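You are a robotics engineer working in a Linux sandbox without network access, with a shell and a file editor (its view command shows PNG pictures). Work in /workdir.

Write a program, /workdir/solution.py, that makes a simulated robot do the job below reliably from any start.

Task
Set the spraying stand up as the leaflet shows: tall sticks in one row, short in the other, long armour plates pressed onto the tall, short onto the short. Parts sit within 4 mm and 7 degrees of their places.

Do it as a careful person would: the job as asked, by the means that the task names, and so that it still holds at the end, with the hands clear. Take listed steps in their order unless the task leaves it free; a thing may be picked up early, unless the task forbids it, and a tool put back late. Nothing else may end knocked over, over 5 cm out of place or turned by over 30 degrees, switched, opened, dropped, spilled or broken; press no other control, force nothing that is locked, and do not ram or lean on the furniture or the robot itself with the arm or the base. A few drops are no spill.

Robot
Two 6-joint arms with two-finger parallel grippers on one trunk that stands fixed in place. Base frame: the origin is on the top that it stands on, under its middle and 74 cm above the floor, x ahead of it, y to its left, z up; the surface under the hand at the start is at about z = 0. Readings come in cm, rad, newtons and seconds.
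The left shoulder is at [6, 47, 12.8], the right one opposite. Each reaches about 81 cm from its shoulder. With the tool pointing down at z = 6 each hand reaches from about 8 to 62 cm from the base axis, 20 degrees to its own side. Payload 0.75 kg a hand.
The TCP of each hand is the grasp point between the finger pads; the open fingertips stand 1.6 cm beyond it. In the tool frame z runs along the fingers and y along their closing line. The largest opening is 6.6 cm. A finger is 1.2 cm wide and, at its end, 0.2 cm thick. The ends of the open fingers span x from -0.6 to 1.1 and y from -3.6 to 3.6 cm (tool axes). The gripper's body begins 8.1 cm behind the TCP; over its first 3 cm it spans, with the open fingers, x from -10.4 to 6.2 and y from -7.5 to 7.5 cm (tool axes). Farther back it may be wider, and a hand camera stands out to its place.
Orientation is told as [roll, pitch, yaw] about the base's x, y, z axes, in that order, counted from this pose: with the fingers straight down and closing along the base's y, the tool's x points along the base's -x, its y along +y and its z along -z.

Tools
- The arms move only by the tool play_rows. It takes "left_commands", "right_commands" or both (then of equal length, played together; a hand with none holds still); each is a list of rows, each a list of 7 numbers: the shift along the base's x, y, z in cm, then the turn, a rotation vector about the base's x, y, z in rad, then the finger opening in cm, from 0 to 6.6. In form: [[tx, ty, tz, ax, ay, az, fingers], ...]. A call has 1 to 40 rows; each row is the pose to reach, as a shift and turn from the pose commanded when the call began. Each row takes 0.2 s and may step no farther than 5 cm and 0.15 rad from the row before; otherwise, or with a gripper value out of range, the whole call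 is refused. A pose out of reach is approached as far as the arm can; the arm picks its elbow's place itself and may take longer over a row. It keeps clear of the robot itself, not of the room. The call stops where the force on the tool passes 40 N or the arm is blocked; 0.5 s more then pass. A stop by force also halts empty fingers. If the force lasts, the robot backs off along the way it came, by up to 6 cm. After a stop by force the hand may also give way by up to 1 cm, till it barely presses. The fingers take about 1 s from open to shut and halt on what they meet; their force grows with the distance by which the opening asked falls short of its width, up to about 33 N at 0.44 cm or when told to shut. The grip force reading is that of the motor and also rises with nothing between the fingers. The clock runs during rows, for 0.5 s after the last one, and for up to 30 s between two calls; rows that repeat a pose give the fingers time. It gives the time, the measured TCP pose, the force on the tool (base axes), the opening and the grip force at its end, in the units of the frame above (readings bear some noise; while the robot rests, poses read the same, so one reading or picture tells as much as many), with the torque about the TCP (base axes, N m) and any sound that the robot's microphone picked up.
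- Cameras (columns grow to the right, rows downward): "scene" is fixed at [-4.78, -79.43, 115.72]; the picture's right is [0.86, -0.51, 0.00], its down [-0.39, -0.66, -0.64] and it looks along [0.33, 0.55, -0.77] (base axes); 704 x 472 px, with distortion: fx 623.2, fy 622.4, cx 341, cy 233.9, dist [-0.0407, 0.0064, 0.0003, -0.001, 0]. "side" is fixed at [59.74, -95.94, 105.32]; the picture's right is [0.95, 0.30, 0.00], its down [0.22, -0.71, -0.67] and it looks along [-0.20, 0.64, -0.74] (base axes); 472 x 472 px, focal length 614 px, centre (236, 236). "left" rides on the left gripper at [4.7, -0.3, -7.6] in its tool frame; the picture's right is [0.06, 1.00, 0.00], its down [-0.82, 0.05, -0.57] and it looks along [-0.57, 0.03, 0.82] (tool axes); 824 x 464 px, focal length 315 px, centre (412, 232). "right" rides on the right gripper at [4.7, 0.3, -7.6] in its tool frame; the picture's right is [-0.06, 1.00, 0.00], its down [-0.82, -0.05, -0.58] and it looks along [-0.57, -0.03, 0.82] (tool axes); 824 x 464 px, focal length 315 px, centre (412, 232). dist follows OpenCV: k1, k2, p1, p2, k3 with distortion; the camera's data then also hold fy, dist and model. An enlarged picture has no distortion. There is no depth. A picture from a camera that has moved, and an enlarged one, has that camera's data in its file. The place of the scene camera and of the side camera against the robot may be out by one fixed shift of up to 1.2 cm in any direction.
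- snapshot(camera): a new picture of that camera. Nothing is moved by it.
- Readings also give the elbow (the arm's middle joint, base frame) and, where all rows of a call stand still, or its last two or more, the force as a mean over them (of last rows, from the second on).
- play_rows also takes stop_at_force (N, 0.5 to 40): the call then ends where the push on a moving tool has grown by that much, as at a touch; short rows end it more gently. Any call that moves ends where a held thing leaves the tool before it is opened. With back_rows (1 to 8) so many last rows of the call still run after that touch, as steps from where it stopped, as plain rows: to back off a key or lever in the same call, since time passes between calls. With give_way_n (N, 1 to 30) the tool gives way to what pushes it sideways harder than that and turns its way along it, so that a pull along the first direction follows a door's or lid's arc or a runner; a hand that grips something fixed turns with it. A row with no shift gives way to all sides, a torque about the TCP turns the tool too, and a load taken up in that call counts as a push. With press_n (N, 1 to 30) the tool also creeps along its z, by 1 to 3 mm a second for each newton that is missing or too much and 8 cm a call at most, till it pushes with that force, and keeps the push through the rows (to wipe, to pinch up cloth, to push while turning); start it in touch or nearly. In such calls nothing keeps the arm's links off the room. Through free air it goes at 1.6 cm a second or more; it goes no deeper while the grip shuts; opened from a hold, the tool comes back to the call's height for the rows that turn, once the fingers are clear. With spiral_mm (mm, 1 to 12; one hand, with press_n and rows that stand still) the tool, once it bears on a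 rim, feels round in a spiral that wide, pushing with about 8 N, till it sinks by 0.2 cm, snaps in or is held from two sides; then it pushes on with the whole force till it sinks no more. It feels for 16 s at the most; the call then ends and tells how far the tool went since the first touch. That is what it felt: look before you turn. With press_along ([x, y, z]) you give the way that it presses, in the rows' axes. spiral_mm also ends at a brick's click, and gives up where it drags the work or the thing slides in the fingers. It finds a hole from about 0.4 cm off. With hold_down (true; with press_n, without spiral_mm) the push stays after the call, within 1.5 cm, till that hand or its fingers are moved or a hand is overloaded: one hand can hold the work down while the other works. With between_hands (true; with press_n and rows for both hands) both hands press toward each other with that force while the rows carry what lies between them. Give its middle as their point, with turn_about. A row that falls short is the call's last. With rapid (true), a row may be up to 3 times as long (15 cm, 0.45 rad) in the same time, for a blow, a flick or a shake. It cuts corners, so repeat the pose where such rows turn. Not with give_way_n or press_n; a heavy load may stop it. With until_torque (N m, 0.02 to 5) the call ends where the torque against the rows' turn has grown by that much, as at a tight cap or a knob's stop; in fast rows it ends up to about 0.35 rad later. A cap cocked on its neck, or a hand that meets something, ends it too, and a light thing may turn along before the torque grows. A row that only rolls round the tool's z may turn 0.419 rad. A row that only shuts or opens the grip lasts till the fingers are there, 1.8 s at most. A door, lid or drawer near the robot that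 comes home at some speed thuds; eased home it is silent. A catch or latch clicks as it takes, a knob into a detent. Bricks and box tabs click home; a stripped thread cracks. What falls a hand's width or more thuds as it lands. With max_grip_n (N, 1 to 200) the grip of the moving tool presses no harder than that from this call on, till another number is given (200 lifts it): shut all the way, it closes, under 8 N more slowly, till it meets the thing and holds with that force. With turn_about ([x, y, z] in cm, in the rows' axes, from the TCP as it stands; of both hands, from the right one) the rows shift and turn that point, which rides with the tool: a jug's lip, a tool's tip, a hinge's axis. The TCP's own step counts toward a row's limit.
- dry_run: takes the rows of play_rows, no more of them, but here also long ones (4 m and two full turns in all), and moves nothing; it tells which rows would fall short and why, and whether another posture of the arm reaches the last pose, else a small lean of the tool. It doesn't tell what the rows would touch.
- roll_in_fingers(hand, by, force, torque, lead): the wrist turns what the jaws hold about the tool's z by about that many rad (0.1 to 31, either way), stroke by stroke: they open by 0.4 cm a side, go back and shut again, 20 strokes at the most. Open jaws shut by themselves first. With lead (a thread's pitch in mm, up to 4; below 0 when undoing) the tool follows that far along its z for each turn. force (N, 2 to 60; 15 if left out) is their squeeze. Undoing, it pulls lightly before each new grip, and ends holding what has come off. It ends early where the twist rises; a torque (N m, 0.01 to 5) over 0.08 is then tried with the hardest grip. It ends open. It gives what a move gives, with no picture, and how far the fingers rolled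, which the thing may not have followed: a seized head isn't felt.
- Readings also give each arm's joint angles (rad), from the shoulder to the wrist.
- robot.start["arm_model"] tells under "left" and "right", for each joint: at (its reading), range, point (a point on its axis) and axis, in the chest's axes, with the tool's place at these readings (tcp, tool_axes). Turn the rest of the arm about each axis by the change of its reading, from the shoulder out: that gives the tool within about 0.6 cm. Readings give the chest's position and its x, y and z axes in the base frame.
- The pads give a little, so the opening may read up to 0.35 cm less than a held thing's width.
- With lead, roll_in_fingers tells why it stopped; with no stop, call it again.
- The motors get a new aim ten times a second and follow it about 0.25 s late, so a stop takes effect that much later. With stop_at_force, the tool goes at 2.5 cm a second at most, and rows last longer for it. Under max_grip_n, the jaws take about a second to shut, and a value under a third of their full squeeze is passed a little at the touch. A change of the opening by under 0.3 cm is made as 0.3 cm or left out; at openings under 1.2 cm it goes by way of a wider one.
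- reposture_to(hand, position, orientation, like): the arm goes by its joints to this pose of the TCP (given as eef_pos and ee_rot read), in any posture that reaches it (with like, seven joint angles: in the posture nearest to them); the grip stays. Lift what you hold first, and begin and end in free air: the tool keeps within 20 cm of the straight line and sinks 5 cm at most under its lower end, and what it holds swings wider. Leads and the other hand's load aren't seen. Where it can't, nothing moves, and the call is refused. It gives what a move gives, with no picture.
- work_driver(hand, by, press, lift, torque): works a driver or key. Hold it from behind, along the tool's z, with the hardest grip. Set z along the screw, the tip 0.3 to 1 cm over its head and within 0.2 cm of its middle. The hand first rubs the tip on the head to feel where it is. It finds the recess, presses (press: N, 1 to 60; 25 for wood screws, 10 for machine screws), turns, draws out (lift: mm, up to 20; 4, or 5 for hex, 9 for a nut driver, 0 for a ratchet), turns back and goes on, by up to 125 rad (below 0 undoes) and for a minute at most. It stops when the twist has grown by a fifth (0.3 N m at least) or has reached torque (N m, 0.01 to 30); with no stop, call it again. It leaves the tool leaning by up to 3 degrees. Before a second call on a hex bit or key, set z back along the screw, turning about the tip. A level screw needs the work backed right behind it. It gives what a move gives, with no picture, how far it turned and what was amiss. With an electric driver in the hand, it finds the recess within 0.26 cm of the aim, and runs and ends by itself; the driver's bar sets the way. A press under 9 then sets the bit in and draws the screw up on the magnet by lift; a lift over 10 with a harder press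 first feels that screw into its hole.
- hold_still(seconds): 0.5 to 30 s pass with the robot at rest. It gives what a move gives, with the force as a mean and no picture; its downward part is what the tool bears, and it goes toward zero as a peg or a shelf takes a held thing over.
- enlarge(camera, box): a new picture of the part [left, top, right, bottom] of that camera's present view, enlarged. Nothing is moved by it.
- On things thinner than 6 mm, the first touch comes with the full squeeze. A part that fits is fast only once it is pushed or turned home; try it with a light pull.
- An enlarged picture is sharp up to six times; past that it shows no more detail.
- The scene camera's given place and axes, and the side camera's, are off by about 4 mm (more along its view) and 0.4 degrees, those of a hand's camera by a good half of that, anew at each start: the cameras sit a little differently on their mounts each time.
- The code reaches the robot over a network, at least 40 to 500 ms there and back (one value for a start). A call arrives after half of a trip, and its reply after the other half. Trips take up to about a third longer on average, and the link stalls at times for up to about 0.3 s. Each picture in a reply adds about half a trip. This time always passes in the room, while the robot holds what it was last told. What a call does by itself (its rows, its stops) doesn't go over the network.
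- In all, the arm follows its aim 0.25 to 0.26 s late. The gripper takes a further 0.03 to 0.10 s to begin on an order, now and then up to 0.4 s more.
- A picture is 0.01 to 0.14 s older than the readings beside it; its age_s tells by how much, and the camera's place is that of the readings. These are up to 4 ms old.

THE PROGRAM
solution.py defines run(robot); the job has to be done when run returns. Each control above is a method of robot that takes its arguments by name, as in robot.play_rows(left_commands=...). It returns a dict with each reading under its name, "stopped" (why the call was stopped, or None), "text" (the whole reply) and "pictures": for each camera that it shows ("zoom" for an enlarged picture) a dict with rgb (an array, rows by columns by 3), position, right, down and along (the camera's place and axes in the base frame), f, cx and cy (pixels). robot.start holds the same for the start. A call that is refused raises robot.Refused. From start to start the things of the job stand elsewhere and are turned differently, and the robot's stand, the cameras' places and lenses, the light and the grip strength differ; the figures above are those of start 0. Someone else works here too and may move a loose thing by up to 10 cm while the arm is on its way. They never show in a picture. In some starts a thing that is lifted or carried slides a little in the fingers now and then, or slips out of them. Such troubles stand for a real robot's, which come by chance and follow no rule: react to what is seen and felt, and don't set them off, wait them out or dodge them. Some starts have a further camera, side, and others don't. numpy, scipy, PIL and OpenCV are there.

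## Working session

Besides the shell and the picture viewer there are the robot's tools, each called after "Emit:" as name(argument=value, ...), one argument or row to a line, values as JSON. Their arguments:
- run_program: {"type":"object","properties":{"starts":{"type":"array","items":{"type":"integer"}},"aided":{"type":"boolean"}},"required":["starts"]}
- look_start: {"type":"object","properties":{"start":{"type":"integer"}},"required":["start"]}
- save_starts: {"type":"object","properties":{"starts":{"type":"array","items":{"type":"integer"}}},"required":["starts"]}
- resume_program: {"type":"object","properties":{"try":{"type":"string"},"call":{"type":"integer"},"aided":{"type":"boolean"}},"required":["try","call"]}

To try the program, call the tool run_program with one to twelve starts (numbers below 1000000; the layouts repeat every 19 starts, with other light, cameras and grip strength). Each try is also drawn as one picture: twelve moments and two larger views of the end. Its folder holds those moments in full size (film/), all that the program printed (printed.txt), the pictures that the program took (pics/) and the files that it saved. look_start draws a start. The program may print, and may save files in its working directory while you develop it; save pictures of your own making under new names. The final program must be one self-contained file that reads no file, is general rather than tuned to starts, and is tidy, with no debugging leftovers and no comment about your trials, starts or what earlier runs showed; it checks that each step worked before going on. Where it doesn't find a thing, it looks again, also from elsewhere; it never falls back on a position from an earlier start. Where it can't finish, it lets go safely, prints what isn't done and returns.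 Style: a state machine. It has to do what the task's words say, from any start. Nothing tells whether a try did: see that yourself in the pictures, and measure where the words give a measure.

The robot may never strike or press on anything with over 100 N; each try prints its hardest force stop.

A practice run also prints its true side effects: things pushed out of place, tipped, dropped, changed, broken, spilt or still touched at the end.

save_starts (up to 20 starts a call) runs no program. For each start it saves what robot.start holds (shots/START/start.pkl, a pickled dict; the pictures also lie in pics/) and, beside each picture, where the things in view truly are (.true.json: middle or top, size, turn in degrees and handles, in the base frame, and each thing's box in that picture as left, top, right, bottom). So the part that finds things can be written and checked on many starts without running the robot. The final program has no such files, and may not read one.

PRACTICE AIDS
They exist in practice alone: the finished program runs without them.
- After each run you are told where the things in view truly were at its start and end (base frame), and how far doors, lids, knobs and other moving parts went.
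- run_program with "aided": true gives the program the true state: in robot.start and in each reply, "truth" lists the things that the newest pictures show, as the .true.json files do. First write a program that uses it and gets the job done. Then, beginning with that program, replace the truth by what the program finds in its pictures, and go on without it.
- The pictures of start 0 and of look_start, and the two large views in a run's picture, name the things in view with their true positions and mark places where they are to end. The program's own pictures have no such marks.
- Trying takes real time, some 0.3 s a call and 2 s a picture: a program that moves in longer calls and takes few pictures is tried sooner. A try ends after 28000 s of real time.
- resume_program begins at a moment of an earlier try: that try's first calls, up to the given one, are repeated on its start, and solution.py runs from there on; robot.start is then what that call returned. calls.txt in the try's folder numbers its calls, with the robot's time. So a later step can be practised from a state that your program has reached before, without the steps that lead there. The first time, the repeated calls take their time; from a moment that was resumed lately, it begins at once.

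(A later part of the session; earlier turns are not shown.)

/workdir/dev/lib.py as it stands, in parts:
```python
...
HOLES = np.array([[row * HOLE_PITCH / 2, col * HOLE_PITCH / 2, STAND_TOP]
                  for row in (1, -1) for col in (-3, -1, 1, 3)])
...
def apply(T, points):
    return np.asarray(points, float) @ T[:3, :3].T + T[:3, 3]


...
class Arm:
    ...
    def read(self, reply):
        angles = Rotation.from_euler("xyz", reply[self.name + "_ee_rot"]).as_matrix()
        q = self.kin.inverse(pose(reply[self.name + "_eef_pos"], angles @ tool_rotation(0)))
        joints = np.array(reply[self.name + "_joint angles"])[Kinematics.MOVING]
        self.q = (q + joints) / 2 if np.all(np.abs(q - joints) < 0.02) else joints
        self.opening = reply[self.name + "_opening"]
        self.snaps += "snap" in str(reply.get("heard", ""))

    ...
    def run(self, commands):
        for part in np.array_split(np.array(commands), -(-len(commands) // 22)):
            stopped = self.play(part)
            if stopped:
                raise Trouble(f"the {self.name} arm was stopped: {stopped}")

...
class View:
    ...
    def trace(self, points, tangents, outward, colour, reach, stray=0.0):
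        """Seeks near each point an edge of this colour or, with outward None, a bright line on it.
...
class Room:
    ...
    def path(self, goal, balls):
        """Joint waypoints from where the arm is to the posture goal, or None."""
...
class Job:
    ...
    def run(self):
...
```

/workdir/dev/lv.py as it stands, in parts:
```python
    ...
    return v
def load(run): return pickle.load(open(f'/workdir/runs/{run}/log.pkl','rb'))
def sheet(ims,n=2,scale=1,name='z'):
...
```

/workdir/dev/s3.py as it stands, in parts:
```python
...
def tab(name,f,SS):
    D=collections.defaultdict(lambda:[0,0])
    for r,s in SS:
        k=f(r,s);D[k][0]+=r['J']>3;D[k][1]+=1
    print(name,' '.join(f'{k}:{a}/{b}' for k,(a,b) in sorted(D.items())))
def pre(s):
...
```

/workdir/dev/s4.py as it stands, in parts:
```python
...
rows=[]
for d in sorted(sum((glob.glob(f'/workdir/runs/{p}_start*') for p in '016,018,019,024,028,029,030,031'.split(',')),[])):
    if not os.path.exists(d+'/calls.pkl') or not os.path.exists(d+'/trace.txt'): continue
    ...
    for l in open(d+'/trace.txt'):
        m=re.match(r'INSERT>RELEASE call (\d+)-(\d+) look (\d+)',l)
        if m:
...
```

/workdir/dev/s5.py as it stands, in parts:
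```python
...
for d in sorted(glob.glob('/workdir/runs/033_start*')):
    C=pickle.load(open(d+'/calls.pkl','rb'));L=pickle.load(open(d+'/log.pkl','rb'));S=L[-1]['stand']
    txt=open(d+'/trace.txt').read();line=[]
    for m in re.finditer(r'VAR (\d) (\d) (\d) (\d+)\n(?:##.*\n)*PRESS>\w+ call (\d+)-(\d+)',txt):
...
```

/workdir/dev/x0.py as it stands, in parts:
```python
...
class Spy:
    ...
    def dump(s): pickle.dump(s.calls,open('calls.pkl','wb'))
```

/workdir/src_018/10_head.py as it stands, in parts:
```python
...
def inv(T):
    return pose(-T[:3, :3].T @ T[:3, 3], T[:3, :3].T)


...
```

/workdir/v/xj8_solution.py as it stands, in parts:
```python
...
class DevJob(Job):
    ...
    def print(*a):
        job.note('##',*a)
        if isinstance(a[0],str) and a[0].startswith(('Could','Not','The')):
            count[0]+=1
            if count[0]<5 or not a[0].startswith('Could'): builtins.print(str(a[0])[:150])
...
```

```bash
cd /workdir/dev; cat > s6.py <<'E'
from lv import *
import re,glob,os,collections
rows=[]
for d in sorted(sum((glob.glob(f'/workdir/runs/{p}_start*') for p in '016,018,019,024,028,029,030,031,032,033'.split(',')),[])):
    if not os.path.exists(d+'/calls.pkl') or not os.path.exists(d+'/trace.txt'): continue
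    C=pickle.load(open(d+'/calls.pkl','rb'));L=pickle.load(open(d+'/log.pkl','rb'))
    if not L or not C[5][2].get('truth'): continue
    for m in re.finditer(r'INSERT>RELEASE call (\d+)-(\d+) look (\d+)',open(d+'/trace.txt').read()):
        a,b,lk=map(int,m.groups());e=L[lk-1];S=e['stand'];h=e['arm']
        def sticks(i):
            T=C[i][2].get('truth') or []
            return [t for t in T if 'stick' in t['name'] and abs(t['centre'][2]-5.75)<1.5 and abs(apply(inv(S),t['centre'])[0])<4 and abs(apply(inv(S),t['centre'])[1])<10]
        P=sticks(b-1)
        if not P or b+1>=len(C): continue
        c=(e['tool']@e['hold'][1])[:3,3];own=min(P,key=lambda t:np.linalg.norm((t['centre']-c)[:2]))
        if np.linalg.norm((own['centre']-c)[:2])>1.5: continue
        def spin(i,j,me):
            J=0;Q=sticks(j)
            for t in sticks(i):
                if (np.linalg.norm((t['centre']-c)[:2])<1.5)!=me: continue
                u=[u for u in Q if np.linalg.norm(np.subtract(u['centre'],t['centre']))<0.9]
                J=max(J,abs((u[0]['yaw']-t['yaw']+180)%360-180) if u else 200*(len(C[j][2]['truth'])>=16))
            return J
        nplates=sum('plate' in t['name'] and t['centre'][2]>8 for t in C[b-1][2]['truth'])
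        rows.append(dict(run=d[-11:],b=b,kind=own['name'][0],nb=len(P)-1,npl=nplates,J=spin(b-1,b+1,False),Jown=spin(b-1,b+1,True),Jins=max(spin(i-1,i,False) for i in range(a,b)),tilt=own['tilt'],dz=round(own['centre'][2]-(6.5 if own['name'][0]=='t' else 5),1),yaw=own['yaw'],F=C[b-1][2].get(h+'_force'),h=h,lean=np.degrees(np.arccos(-e['tool'][2,2])),d=apply(inv(S),own['centre'])[:2]-HOLES[np.linalg.norm(HOLES[:,:2]-apply(inv(S),own['centre'])[:2],axis=1).argmin(),:2]))
pickle.dump(rows,open('/workdir/v/s6.pkl','wb'))
for r in rows:
    if r['J']>3 or r['Jins']>3 or r['Jown']>10: print(' '.join(f'{k}={np.round(v,1) if k in("lean","d") else v}' for k,v in r.items()))
def tab(name,f,R):
    D=collections.defaultdict(lambda:[0,0])
    for r in R: k=f(r);D[k][0]+=r['J']>3 or r['Jown']>10;D[k][1]+=1
    print(name,' '.join(f'{k}:{a}/{b}' for k,(a,b) in sorted(D.items())))
tab('run',lambda r:(r['run'].split('_')[0][-3:],r['kind']),rows);tab('nb',lambda r:(r['nb'],r['npl']>0),rows);tab('tilt',lambda r:r['tilt'],rows);tab('dz',lambda r:r['dz'],rows);tab('yaw',lambda r:int(r['yaw']%30//3*3),rows)
E
python3 s6.py
```

```text
run=/016_start3 b=324 kind=s nb=5 npl=4 J=1.0 Jown=11.0 Jins=1.0 tilt=3 dz=0.1 yaw=-104.0 F=[3.9, 7.9, 9.9] h=right lean=24.8 d=[-0.2 -0.6]
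run=018_start22 b=414 kind=s nb=6 npl=4 J=0 Jown=28.0 Jins=0 tilt=3 dz=0.1 yaw=-116.0 F=[4.4, 11.2, 7.9] h=right lean=24.5 d=[-0.7 -0. ]
run=018_start27 b=386 kind=s nb=4 npl=4 J=1.0 Jown=32.0 Jins=1.0 tilt=4 dz=0.1 yaw=-52.0 F=[4.7, 6.3, 5.7] h=right lean=23.7 d=[ 0.3 -0.1]
run=018_start28 b=328 kind=s nb=4 npl=4 J=1.0 Jown=58.0 Jins=1.0 tilt=3 dz=0.0 yaw=-149.0 F=[4.2, 13.4, 8.0] h=right lean=23.8 d=[ 0.2 -0.5]
run=018_start28 b=353 kind=s nb=5 npl=4 J=0 Jown=27.0 Jins=0 tilt=6 dz=0.6 yaw=-130.0 F=[0.0, 3.9, 9.5] h=right lean=16.2 d=[ 0.2 -0.6]
run=018_start29 b=341 kind=s nb=5 npl=4 J=25.0 Jown=0 Jins=0 tilt=3 dz=0.0 yaw=-118.0 F=[4.9, 8.0, 6.4] h=right lean=15.6 d=[-0.2  0.9]
run=018_start33 b=395 kind=s nb=6 npl=4 J=0 Jown=23.0 Jins=1.0 tilt=3 dz=0.0 yaw=-100.0 F=[1.9, 6.7, 10.1] h=right lean=24.4 d=[ 0.3 -0.1]
run=018_start36 b=312 kind=s nb=5 npl=4 J=0 Jown=11.0 Jins=0 tilt=3 dz=0.1 yaw=-118.0 F=[1.2, 3.0, 2.1] h=right lean=15.1 d=[-0.7 -0.1]
run=019_start48 b=397 kind=s nb=6 npl=4 J=200 Jown=105.0 Jins=0 tilt=4 dz=0.1 yaw=-119.0 F=[-0.2, -0.4, 9.9] h=right lean=15.0 d=[-0.7 -0.5]
run=028_start53 b=361 kind=s nb=5 npl=4 J=1.0 Jown=86.0 Jins=0 tilt=4 dz=0.1 yaw=-119.0 F=[5.0, 8.5, 9.6] h=right lean=15.6 d=[0.3 0.5]
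run=028_start54 b=360 kind=s nb=5 npl=4 J=200 Jown=80.0 Jins=0 tilt=3 dz=0.0 yaw=-119.0 F=[2.9, 5.8, 9.6] h=right lean=15.9 d=[-0.2 -0.6]
run=028_start58 b=408 kind=s nb=6 npl=4 J=3.0 Jown=111.0 Jins=0 tilt=2 dz=0.0 yaw=-118.0 F=[4.2, 6.5, 8.4] h=right lean=15.4 d=[-0.6 -1.1]
run=028_start59 b=444 kind=s nb=7 npl=4 J=1.0 Jown=19.0 Jins=0 tilt=3 dz=0.1 yaw=-105.0 F=[2.3, 2.8, 7.5] h=right lean=16.6 d=[-0.1 -0.1]
run=028_start62 b=381 kind=s nb=5 npl=4 J=11.0 Jown=23.0 Jins=0 tilt=2 dz=0.0 yaw=-149.0 F=[-2.8, -4.8, 0.4] h=right lean=14.8 d=[ 0.3 -0.6]
run=029_start64 b=460 kind=s nb=6 npl=4 J=1.0 Jown=14.0 Jins=0 tilt=1 dz=0.6 yaw=-119.0 F=None h=right lean=15.8 d=[-0.7 -0.1]
run=029_start65 b=349 kind=s nb=4 npl=4 J=0 Jown=20.0 Jins=1.0 tilt=2 dz=0.5 yaw=-58.0 F=None h=right lean=24.1 d=[-0.7  0.4]
run=029_start65 b=427 kind=s nb=7 npl=4 J=1.0 Jown=65.0 Jins=0 tilt=3 dz=0.6 yaw=-88.0 F=None h=right lean=15.4 d=[-0.7  0.3]
run=029_start66 b=144 kind=t nb=3 npl=0 J=200 Jown=200 Jins=0 tilt=3 dz=0.3 yaw=-62.0 F=[4.2, -10.3, 3.2] h=left lean=24.0 d=[-0.2 -0.4]
run=029_start66 b=270 kind=t nb=2 npl=0 J=83.0 Jown=200 Jins=0 tilt=2 dz=0.4 yaw=-166.0 F=[1.7, -2.3, -4.1] h=left lean=52.0 d=[-0.3 -0.4]
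run=029_start67 b=364 kind=s nb=4 npl=4 J=6.0 Jown=200 Jins=1.0 tilt=2 dz=0.5 yaw=-30.0 F=[2.1, 4.0, 3.6] h=right lean=34.2 d=[-0.2 -0.1]
run=029_start67 b=398 kind=s nb=4 npl=4 J=23.0 Jown=170.0 Jins=0 tilt=2 dz=0.5 yaw=-30.0 F=[0.6, 2.7, 3.7] h=right lean=34.7 d=[-0.2 -0.1]
run=029_start67 b=418 kind=s nb=5 npl=4 J=64.0 Jown=21.0 Jins=1.0 tilt=1 dz=0.5 yaw=-119.0 F=None h=right lean=14.7 d=[-0.1 -0. ]
run=029_start67 b=442 kind=s nb=6 npl=4 J=159.0 Jown=200 Jins=1.0 tilt=1 dz=0.5 yaw=-105.0 F=None h=right lean=18.9 d=[-0.1 -0. ]
run=029_start68 b=377 kind=s nb=6 npl=4 J=200 Jown=100.0 Jins=0 tilt=1 dz=0.6 yaw=-121.0 F=[-3.5, -7.8, -0.1] h=right lean=24.9 d=[-0.1  0. ]
run=029_start68 b=406 kind=s nb=6 npl=4 J=200 Jown=53.0 Jins=0 tilt=1 dz=0.4 yaw=-106.0 F=[1.1, 2.4, 3.0] h=right lean=17.5 d=[-0.1 -0. ]
run=029_start68 b=431 kind=s nb=5 npl=4 J=58.0 Jown=12.0 Jins=0 tilt=2 dz=0.4 yaw=146.0 F=[0.1, -1.7, 2.4] h=left lean=58.1 d=[-0.1 -0. ]
run=029_start68 b=484 kind=s nb=6 npl=4 J=1.0 Jown=34.0 Jins=1.0 tilt=1 dz=0.5 yaw=-77.0 F=[1.6, 1.8, 3.4] h=right lean=51.1 d=[0. 0.]
run=029_start69 b=297 kind=s nb=4 npl=4 J=0 Jown=15.0 Jins=1.0 tilt=2 dz=0.4 yaw=-149.0 F=[1.7, 4.8, 1.8] h=right lean=22.5 d=[-0.6 -0. ]
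run=029_start69 b=636 kind=s nb=7 npl=7 J=1.0 Jown=56.0 Jins=0 tilt=1 dz=0.4 yaw=-75.0 F=[0.2, -0.1, 3.2] h=right lean=61.5 d=[-0.5 -0.1]
run=029_start70 b=84 kind=t nb=1 npl=0 J=200 Jown=179.0 Jins=0 tilt=3 dz=0.2 yaw=-145.0 F=[2.6, -4.5, 2.7] h=left lean=23.9 d=[-0.1  0.2]
run=029_start70 b=426 kind=s nb=4 npl=3 J=31.0 Jown=200 Jins=0 tilt=4 dz=0.4 yaw=-117.0 F=None h=right lean=15.4 d=[-0.3 -0.1]
run=029_start70 b=592 kind=s nb=4 npl=3 J=57.0 Jown=9.0 Jins=0 tilt=3 dz=0.4 yaw=-120.0 F=[5.5, 11.5, 4.2] h=right lean=16.3 d=[ 0.  -0.4]
run=029_start72 b=100 kind=t nb=2 npl=0 J=200 Jown=200 Jins=0 tilt=4 dz=0.3 yaw=-107.0 F=[2.9, -4.2, 5.4] h=left lean=22.8 d=[-0.2  0.1]
run=029_start74 b=80 kind=t nb=1 npl=0 J=8.0 Jown=72.0 Jins=0 tilt=4 dz=0.2 yaw=-164.0 F=[3.2, -5.0, 6.4] h=left lean=48.0 d=[0.3 0.1]
run=029_start74 b=105 kind=t nb=2 npl=0 J=83.0 Jown=200 Jins=0 tilt=2 dz=0.6 yaw=-165.0 F=None h=left lean=32.6 d=[0.4 0. ]
run=029_start75 b=389 kind=s nb=6 npl=4 J=7.0 Jown=200 Jins=0 tilt=4 dz=0.3 yaw=-119.0 F=[5.1, 9.4, 9.0] h=right lean=16.6 d=[-0.2 -0.6]
run=029_start75 b=417 kind=s nb=6 npl=4 J=1.0 Jown=200 Jins=0 tilt=2 dz=0.3 yaw=-105.0 F=[4.4, 6.3, 4.2] h=right lean=15.9 d=[-0.2 -0.6]
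run=029_start75 b=443 kind=s nb=6 npl=4 J=14.0 Jown=25.0 Jins=0 tilt=2 dz=0.5 yaw=147.0 F=[2.5, 3.8, 1.9] h=right lean=58.5 d=[-0.  -0.6]
run=029_start75 b=1565 kind=s nb=6 npl=4 J=200 Jown=118.0 Jins=1.0 tilt=3 dz=0.4 yaw=58.0 F=[-2.3, 4.3, -1.0] h=left lean=50.2 d=[-0.2 -0.5]
run=030_start78 b=377 kind=s nb=5 npl=4 J=4.0 Jown=6.0 Jins=0 tilt=3 dz=0.0 yaw=-119.0 F=[0.4, 0.6, 2.3] h=right lean=17.0 d=[-0.7  0. ]
run=030_start84 b=58 kind=t nb=0 npl=0 J=0 Jown=70.0 Jins=0 tilt=3 dz=0.0 yaw=164.0 F=[7.2, -9.0, 5.2] h=left lean=46.9 d=[ 0.2 -0.4]
run=031_start89 b=338 kind=s nb=5 npl=4 J=1.0 Jown=12.0 Jins=0 tilt=3 dz=0.1 yaw=-118.0 F=[4.7, 8.8, 6.0] h=right lean=15.9 d=[-0.7 -0.6]
run=031_start91 b=404 kind=s nb=6 npl=4 J=1.0 Jown=19.0 Jins=0 tilt=3 dz=0.0 yaw=-118.0 F=[1.8, 3.7, 12.8] h=right lean=16.5 d=[-0.2  0.9]
run=031_start95 b=505 kind=s nb=6 npl=4 J=200 Jown=87.0 Jins=0 tilt=3 dz=0.1 yaw=-119.0 F=[3.4, 4.3, 7.1] h=right lean=15.6 d=[-0.2 -0.4]
run=033_start76 b=181 kind=s nb=5 npl=0 J=200 Jown=200 Jins=0 tilt=3 dz=0.2 yaw=-104.0 F=[0.5, 2.0, 9.1] h=right lean=15.8 d=[ 0.8 -0.1]
run=033_start82 b=117 kind=t nb=2 npl=0 J=66.0 Jown=200 Jins=0 tilt=3 dz=0.1 yaw=-119.0 F=[3.2, -2.3, 6.0] h=left lean=17.3 d=[0.4 0.2]
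run=033_start84 b=208 kind=s nb=6 npl=0 J=200 Jown=83.0 Jins=0 tilt=3 dz=0.1 yaw=-105.0 F=[2.6, 3.4, 12.3] h=right lean=15.9 d=[ 0.4 -0.6]
run=033_start84 b=364 kind=s nb=6 npl=0 J=0 Jown=26.0 Jins=1.0 tilt=2 dz=0.0 yaw=-119.0 F=[4.9, 9.9, 10.3] h=right lean=15.3 d=[ 0.4 -0.6]
run=033_start89 b=215 kind=s nb=6 npl=0 J=200 Jown=93.0 Jins=1.0 tilt=3 dz=0.2 yaw=-104.0 F=[2.3, 5.4, 6.8] h=right lean=16.3 d=[-0.7 -0.6]
run=033_start96 b=192 kind=s nb=5 npl=0 J=200 Jown=200 Jins=0 tilt=3 dz=0.1 yaw=-89.0 F=[5.8, 8.7, 8.7] h=right lean=16.3 d=[-0.1  0.3]
run ('016', 's'):1/20 ('016', 't'):0/24 ('018', 's'):7/44 ('018', 't'):0/48 ('019', 's'):1/18 ('019', 't'):0/44 ('024', 't'):0/40 ('028', 's'):5/48 ('028', 't'):0/48 ('029', 's'):19/42 ('029', 't'):6/53 ('030', 's'):1/40 ('030', 't'):1/41 ('031', 's'):3/41 ('031', 't'):0/50 ('032', 't'):0/40 ('033', 's'):5/44 ('033', 't'):1/58
nb (0, False):1/105 (1, False):2/112 (2, False):4/112 (2, True):0/4 (3, False):1/103 (3, True):0/4 (4, False):0/14 (4, True):8/62 (5, False):2/14 (5, True):11/64 (6, False):3/12 (6, True):15/70 (7, False):0/9 (7, True):3/58
tilt 0:0/84 1:7/221 2:12/231 3:23/193 4:7/12 6:1/1 178:0/1
dz 0.0:10/569 0.1:12/75 0.2:4/22 0.3:4/15 0.4:8/25 0.5:7/23 0.6:5/13 0.8:0/1
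yaw 0:24/261 3:3/17 6:1/4 9:0/4 12:5/95 15:10/271 18:2/12 21:0/7 24:1/5 27:4/67
```

```bash
cd /workdir/dev; cat > s7.py <<'E'
import pickle,collections,numpy as np
R=pickle.load(open('/workdir/v/s4.pkl','rb'))
print(collections.Counter((r['own']['centre'][2],r['J']>3) for r in R if not r['touched']))
print(R[0]['own']);print(R[0]['pl'])
C=pickle.load(open('/workdir/runs/033_start92/calls.pkl','rb'))
for c in C[::-1]:
    t=[t for t in c[2].get('truth') or [] if 'stand' in t['name']]
    if t: print(t);break
E
python3 s7.py; ls /workdir/v | head -80; sed -n 1,60p /workdir/start0/pics/000_scene.json | head -c 600
```

```text
Counter({(6.5, False): 278, (5.0, False): 192, (6.5, True): 23, (5.0, True): 14, (6.6, False): 1})
{'name': 'tall painting stick', 'centre': [44.2, 3.2, 6.5], 'size': [1.2, 1.2, 9.9], 'yaw': -105.0, 'tilt': 0, 'foot_top_z': [1.5, 11.4]}
{'name': 'long bent armour plate', 'centre': [44.2, 3.0, 13.4], 'size': [4.4, 1.8, 1.3], 'yaw': 90.0, 'tilt': 2, 'foot_top_z': [12.7, 14.1]}
a1.txt
b4a.txt
e1.pkl
e1.txt
e2.pkl
e5.pkl
e5jobs.pkl
f1.pkl
f3.npy
g4.pkl
g5.pkl
j.png
k8.pkl
m1.pkl
m1.png
m2.png
n6.pkl
o.png
poses.pkl
r5.pkl
s1.pkl
s4.pkl
s6.pkl
scenes0.png
scenes12.png
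scenes18.png
scenes6.png
self.pkl
steps.png
xj8_solution.py
z.png
z1.png
z2.png
{"position": [-4.78, -79.43, 115.72], "right": [0.8592, -0.5117, 0.0], "down": [-0.3937, -0.661, -0.6388], "along": [0.3269, 0.5489, -0.7693], "f": 623.2, "cx": 341.0, "cy": 233.9, "fy": 622.4, "dist": [-0.0407, 0.0064, 0.0003, -0.001, 0], "model": "radial", "age_s": 0.091}
```

```bash
cd /workdir/dev; cat > s7.py <<'E'
import pickle,collections,numpy as np,glob
R=pickle.load(open('/workdir/v/s4.pkl','rb'))
for k,v in sorted(collections.Counter((r['own']['centre'][2],*r['own']['foot_top_z'],r['touched']>0,r['J']>3) for r in R).items()): print(k,v)
for d in sorted(glob.glob('/workdir/runs/032*'))[:5]:
    C=pickle.load(open(d+'/calls.pkl','rb'));last=None;out=[]
    for i,c in enumerate(C):
        T=[t for t in c[2].get('truth') or [] if t['name'].startswith('tall')]
        s=tuple((t['centre'][2],*t['foot_top_z']) for t in T)
        if len(s)==4 and s!=last and 140<i<260: out.append((i,s));last=s
    print(d[-7:]);[print('  ',o) for o in out[:9]]
E
python3 s7.py
```

```text
(5.0, 1.5, 8.4, False, False) 190
(5.0, 1.5, 8.4, False, True) 14
(5.0, 1.5, 8.4, True, False) 3
(5.0, 1.5, 8.5, False, False) 2
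(6.5, 1.5, 11.4, False, False) 278
(6.5, 1.5, 11.4, False, True) 23
(6.5, 1.5, 11.4, True, False) 25
(6.6, 1.5, 11.6, False, False) 1
start80
   (141, ((6.5, 1.5, 11.4), (6.5, 1.5, 11.4), (9.3, 4.4, 14.3), (6.5, 1.5, 11.4)))
   (143, ((6.5, 1.5, 11.4), (6.5, 1.5, 11.4), (8.5, 3.6, 13.5), (6.5, 1.5, 11.4)))
   (145, ((6.5, 1.5, 11.4), (6.5, 1.5, 11.4), (8.5, 3.5, 13.5), (6.5, 1.5, 11.4)))
   (147, ((6.5, 1.5, 11.4), (6.5, 1.5, 11.4), (7.7, 2.8, 12.7), (6.5, 1.5, 11.4)))
   (148, ((6.5, 1.5, 11.4), (6.5, 1.5, 11.4), (7.4, 2.4, 12.3), (6.5, 1.5, 11.4)))
   (149, ((6.5, 1.5, 11.4), (6.5, 1.5, 11.4), (6.8, 1.8, 11.7), (6.5, 1.5, 11.4)))
   (151, ((6.5, 1.5, 11.4), (6.5, 1.5, 11.4), (6.5, 1.5, 11.4), (6.5, 1.5, 11.4)))
   (177, ((6.4, 1.5, 11.4), (6.5, 1.5, 11.4), (6.5, 1.5, 11.4), (6.5, 1.5, 11.4)))
   (179, ((6.5, 1.5, 11.4), (6.5, 1.5, 11.4), (6.5, 1.5, 11.4), (6.5, 1.5, 11.4)))
start83
   (141, ((6.5, 1.5, 11.4), (6.5, 1.5, 11.4), (6.5, 1.5, 11.4), (6.5, 1.5, 11.4)))
   (232, ((6.4, 1.5, 11.4), (6.5, 1.5, 11.4), (6.5, 1.5, 11.4), (6.5, 1.5, 11.4)))
   (234, ((6.5, 1.5, 11.4), (6.5, 1.5, 11.4), (6.5, 1.5, 11.4), (6.5, 1.5, 11.4)))
start88
   (141, ((6.5, 1.5, 11.4), (6.5, 1.5, 11.4), (6.5, 1.5, 11.4), (6.5, 1.5, 11.4)))
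   (205, ((6.5, 1.5, 11.4), (6.5, 1.5, 11.4), (6.5, 1.5, 11.4), (6.4, 1.5, 11.4)))
   (207, ((6.5, 1.5, 11.4), (6.5, 1.5, 11.4), (6.5, 1.5, 11.4), (6.5, 1.5, 11.4)))
start89
   (141, ((6.1, 1.1, 11.0), (6.5, 1.5, 11.4), (6.5, 1.5, 11.4), (6.5, 1.5, 11.4)))
   (148, ((6.4, 1.5, 11.4), (6.5, 1.5, 11.4), (6.5, 1.5, 11.4), (6.5, 1.5, 11.4)))
   (149, ((6.9, 1.9, 11.8), (6.5, 1.5, 11.4), (6.5, 1.5, 11.4), (6.5, 1.5, 11.4)))
   (150, ((7.3, 2.3, 12.3), (6.5, 1.5, 11.4), (6.5, 1.5, 11.4), (6.5, 1.5, 11.4)))
   (151, ((9.4, 4.4, 14.4), (6.5, 1.5, 11.4), (6.5, 1.5, 11.4), (6.5, 1.5, 11.4)))
   (153, ((9.5, 4.5, 14.4), (6.5, 1.5, 11.4), (6.5, 1.5, 11.4), (6.5, 1.5, 11.4)))
   (155, ((8.8, 3.8, 13.7), (6.5, 1.5, 11.4), (6.5, 1.5, 11.4), (6.5, 1.5, 11.4)))
   (156, ((8.2, 3.2, 13.1), (6.5, 1.5, 11.4), (6.5, 1.5, 11.4), (6.5, 1.5, 11.4)))
   (159, ((8.2, 3.2, 13.2), (6.5, 1.5, 11.4), (6.5, 1.5, 11.4), (6.5, 1.5, 11.4)))
start90
   (141, ((6.5, 1.5, 11.4), (6.5, 1.5, 11.4), (6.5, 1.5, 11.4), (6.5, 1.5, 11.4)))
   (222, ((6.5, 1.5, 11.4), (6.5, 1.5, 11.4), (6.5, 1.5, 11.4), (6.4, 1.5, 11.4)))
   (223, ((6.5, 1.5, 11.4), (6.5, 1.5, 11.4), (6.5, 1.5, 11.4), (6.5, 1.5, 11.4)))
```

```bash
cd /workdir/dev; cat > s8.py <<'E'
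import pickle,numpy as np,collections,glob
S=pickle.load(open('/workdir/v/r5.pkl','rb'));R4=pickle.load(open('/workdir/v/s4.pkl','rb'))
cache={}
def T(run,i):
    if run not in cache:
        d=glob.glob('/workdir/runs/*'+run.lstrip('/'))[0];cache.clear();cache[run]=[c[2].get('t') for c in pickle.load(open(d+'/calls.pkl','rb'))]
    t=cache[run]
    while t[i] is None: i-=1
    return t[i]
rows=[]
for (r,s),q in zip(S,R4):
    assert r['call']==q['call']
    if r['touched'] or len(s)<3: continue
    q['age']=T(r['run'],q['call'])-T(r['run'],q['b']);q['own_jump']=max(abs((a['yaw']-b['yaw']+180)%360-180) for a,b in zip(s,s[1:]));q['s']=s;rows.append(q)
cnt=collections.Counter()
for r in rows: r['order']=cnt[r['run'],r['kind']];cnt[r['run'],r['kind']]+=1
def tab(name,f,g):
    D=collections.defaultdict(lambda:[0,0])
    for r in rows: k=f(r);D[k][0]+=g(r);D[k][1]+=1
    print(name,' '.join(f'{k}:{a}/{b}' for k,(a,b) in sorted(D.items())))
for g in (lambda r:r['J']>3,lambda r:r['J']>3 or r['own_jump']>8,lambda r:r['J']<=3 and r['own_jump']>8):
    tab('age',lambda r:min(int(r['age']//50*50),450),g);tab('order',lambda r:r['order'],g);tab('yaw',lambda r:int(r['own']['yaw']%30),g)
print(np.bincount([int(min(r['own_jump'],20)) for r in rows]))
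E
python3 s8.py; sed -i "s/rows.append((pf,sf,J>3));line.append(f\"{'\*' if J>3 else ''}/own=[[t['yaw'] for t in sticks(i) if np.linalg.norm((t['centre']-c)[:2])<1.5] for i in range(a-1,b)];own=[o[0] for o in own if o];oj=max([abs((x-y+180)%360-180) for x,y in zip(own,own[1:])] or [0])\n        rows.append((pf,sf,J>3,oj>8));line.append(f\"{'*' if J>3 else ''}{f'[{oj:.0f}]' if oj>5 else ''}/" s5.py; python3 s5.py
```

```text
age 0:2/29 50:4/42 100:9/85 150:3/68 200:5/102 250:6/75 300:5/39 350:0/19 400:2/18 450:1/31
order 0:12/136 1:15/133 2:7/126 3:3/113
yaw 0:4/67 1:4/61 2:5/31 3:0/9 4:1/6 5:0/6 6:1/7 7:0/4 8:0/7 9:0/4 10:0/4 11:0/4 12:1/10 13:4/15 14:1/28 15:0/95 16:3/54 17:0/13 18:1/4 19:0/8 20:1/5 21:1/6 22:0/4 23:1/9 24:0/4 25:0/3 26:2/6 27:0/1 28:2/5 29:5/28
age 0:2/29 50:5/42 100:13/85 150:3/68 200:7/102 250:7/75 300:7/39 350:1/19 400:4/18 450:2/31
order 0:16/136 1:18/133 2:11/126 3:6/113
yaw 0:6/67 1:6/61 2:5/31 3:0/9 4:1/6 5:0/6 6:1/7 7:0/4 8:0/7 9:0/4 10:0/4 11:0/4 12:1/10 13:4/15 14:1/28 15:5/95 16:3/54 17:0/13 18:2/4 19:0/8 20:1/5 21:1/6 22:0/4 23:1/9 24:0/4 25:2/3 26:2/6 27:1/1 28:2/5 29:6/28
age 0:0/29 50:1/42 100:4/85 150:0/68 200:2/102 250:1/75 300:2/39 350:1/19 400:2/18 450:1/31
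order 0:4/136 1:3/133 2:4/126 3:3/113
yaw 0:2/67 1:2/61 2:0/31 3:0/9 4:0/6 5:0/6 6:0/7 7:0/4 8:0/7 9:0/4 10:0/4 11:0/4 12:0/10 13:0/15 14:0/28 15:5/95 16:0/54 17:0/13 18:1/4 19:0/8 20:0/5 21:0/6 22:0/4 23:0/9 24:0/4 25:2/3 26:0/6 27:1/1 28:0/5 29:1/28
[ 89 194  58  46  32  17  17  11   9   6   2   2   2   3   0   3   1   1
   1   0  14]
76 PS3 S0 S1 S2 S4 S5 S6 S7 P1 P1 P2 P7 P4 P6 P5
77 PS3 S2 S5 S6 S7 P2 S0 S1 S4 P1 P0 P7 P6 P5 P4
79 
80 *[22]PS0 0 S2
82 PS1 S0 S4 S5 S6 PS2 S3 S7 [8]P0 P3 P7 P6 P5 P4
84 PS2 S0 S1 S4 S5 S6 S7 PS3 P1 P0 P7 P6 P4 P5
87 PS1 S0 S4 S5 S6 [8]P0 PS2 S3 S7 P3 P7 P6 P5 P4
89 PS3 S2 S5 S6 S7 P2 2 PS0 S1 S4 P1 P7 P6 P5 [8]P4
91 PS2 S0 S1 S4 S5 S6 S7 PS3 P0 P1 P7 P6 P5 P4
92 PS2 S0 S1 S4 S5 S6 S7 PS3 [12]P1 P0 P6 P7 P5 P4
93 PS3 S0 S1 [6]S2 S4 S5 S6 S7 P2 P1 P0 P7 P5 P4 P6
96 
[((0, 0, False, False), 2), ((0, 1, False, False), 58), ((1, 0, False, False), 56), ((1, 0, False, True), 1), ((1, 1, False, False), 15), ((1, 1, True, True), 1)]
```

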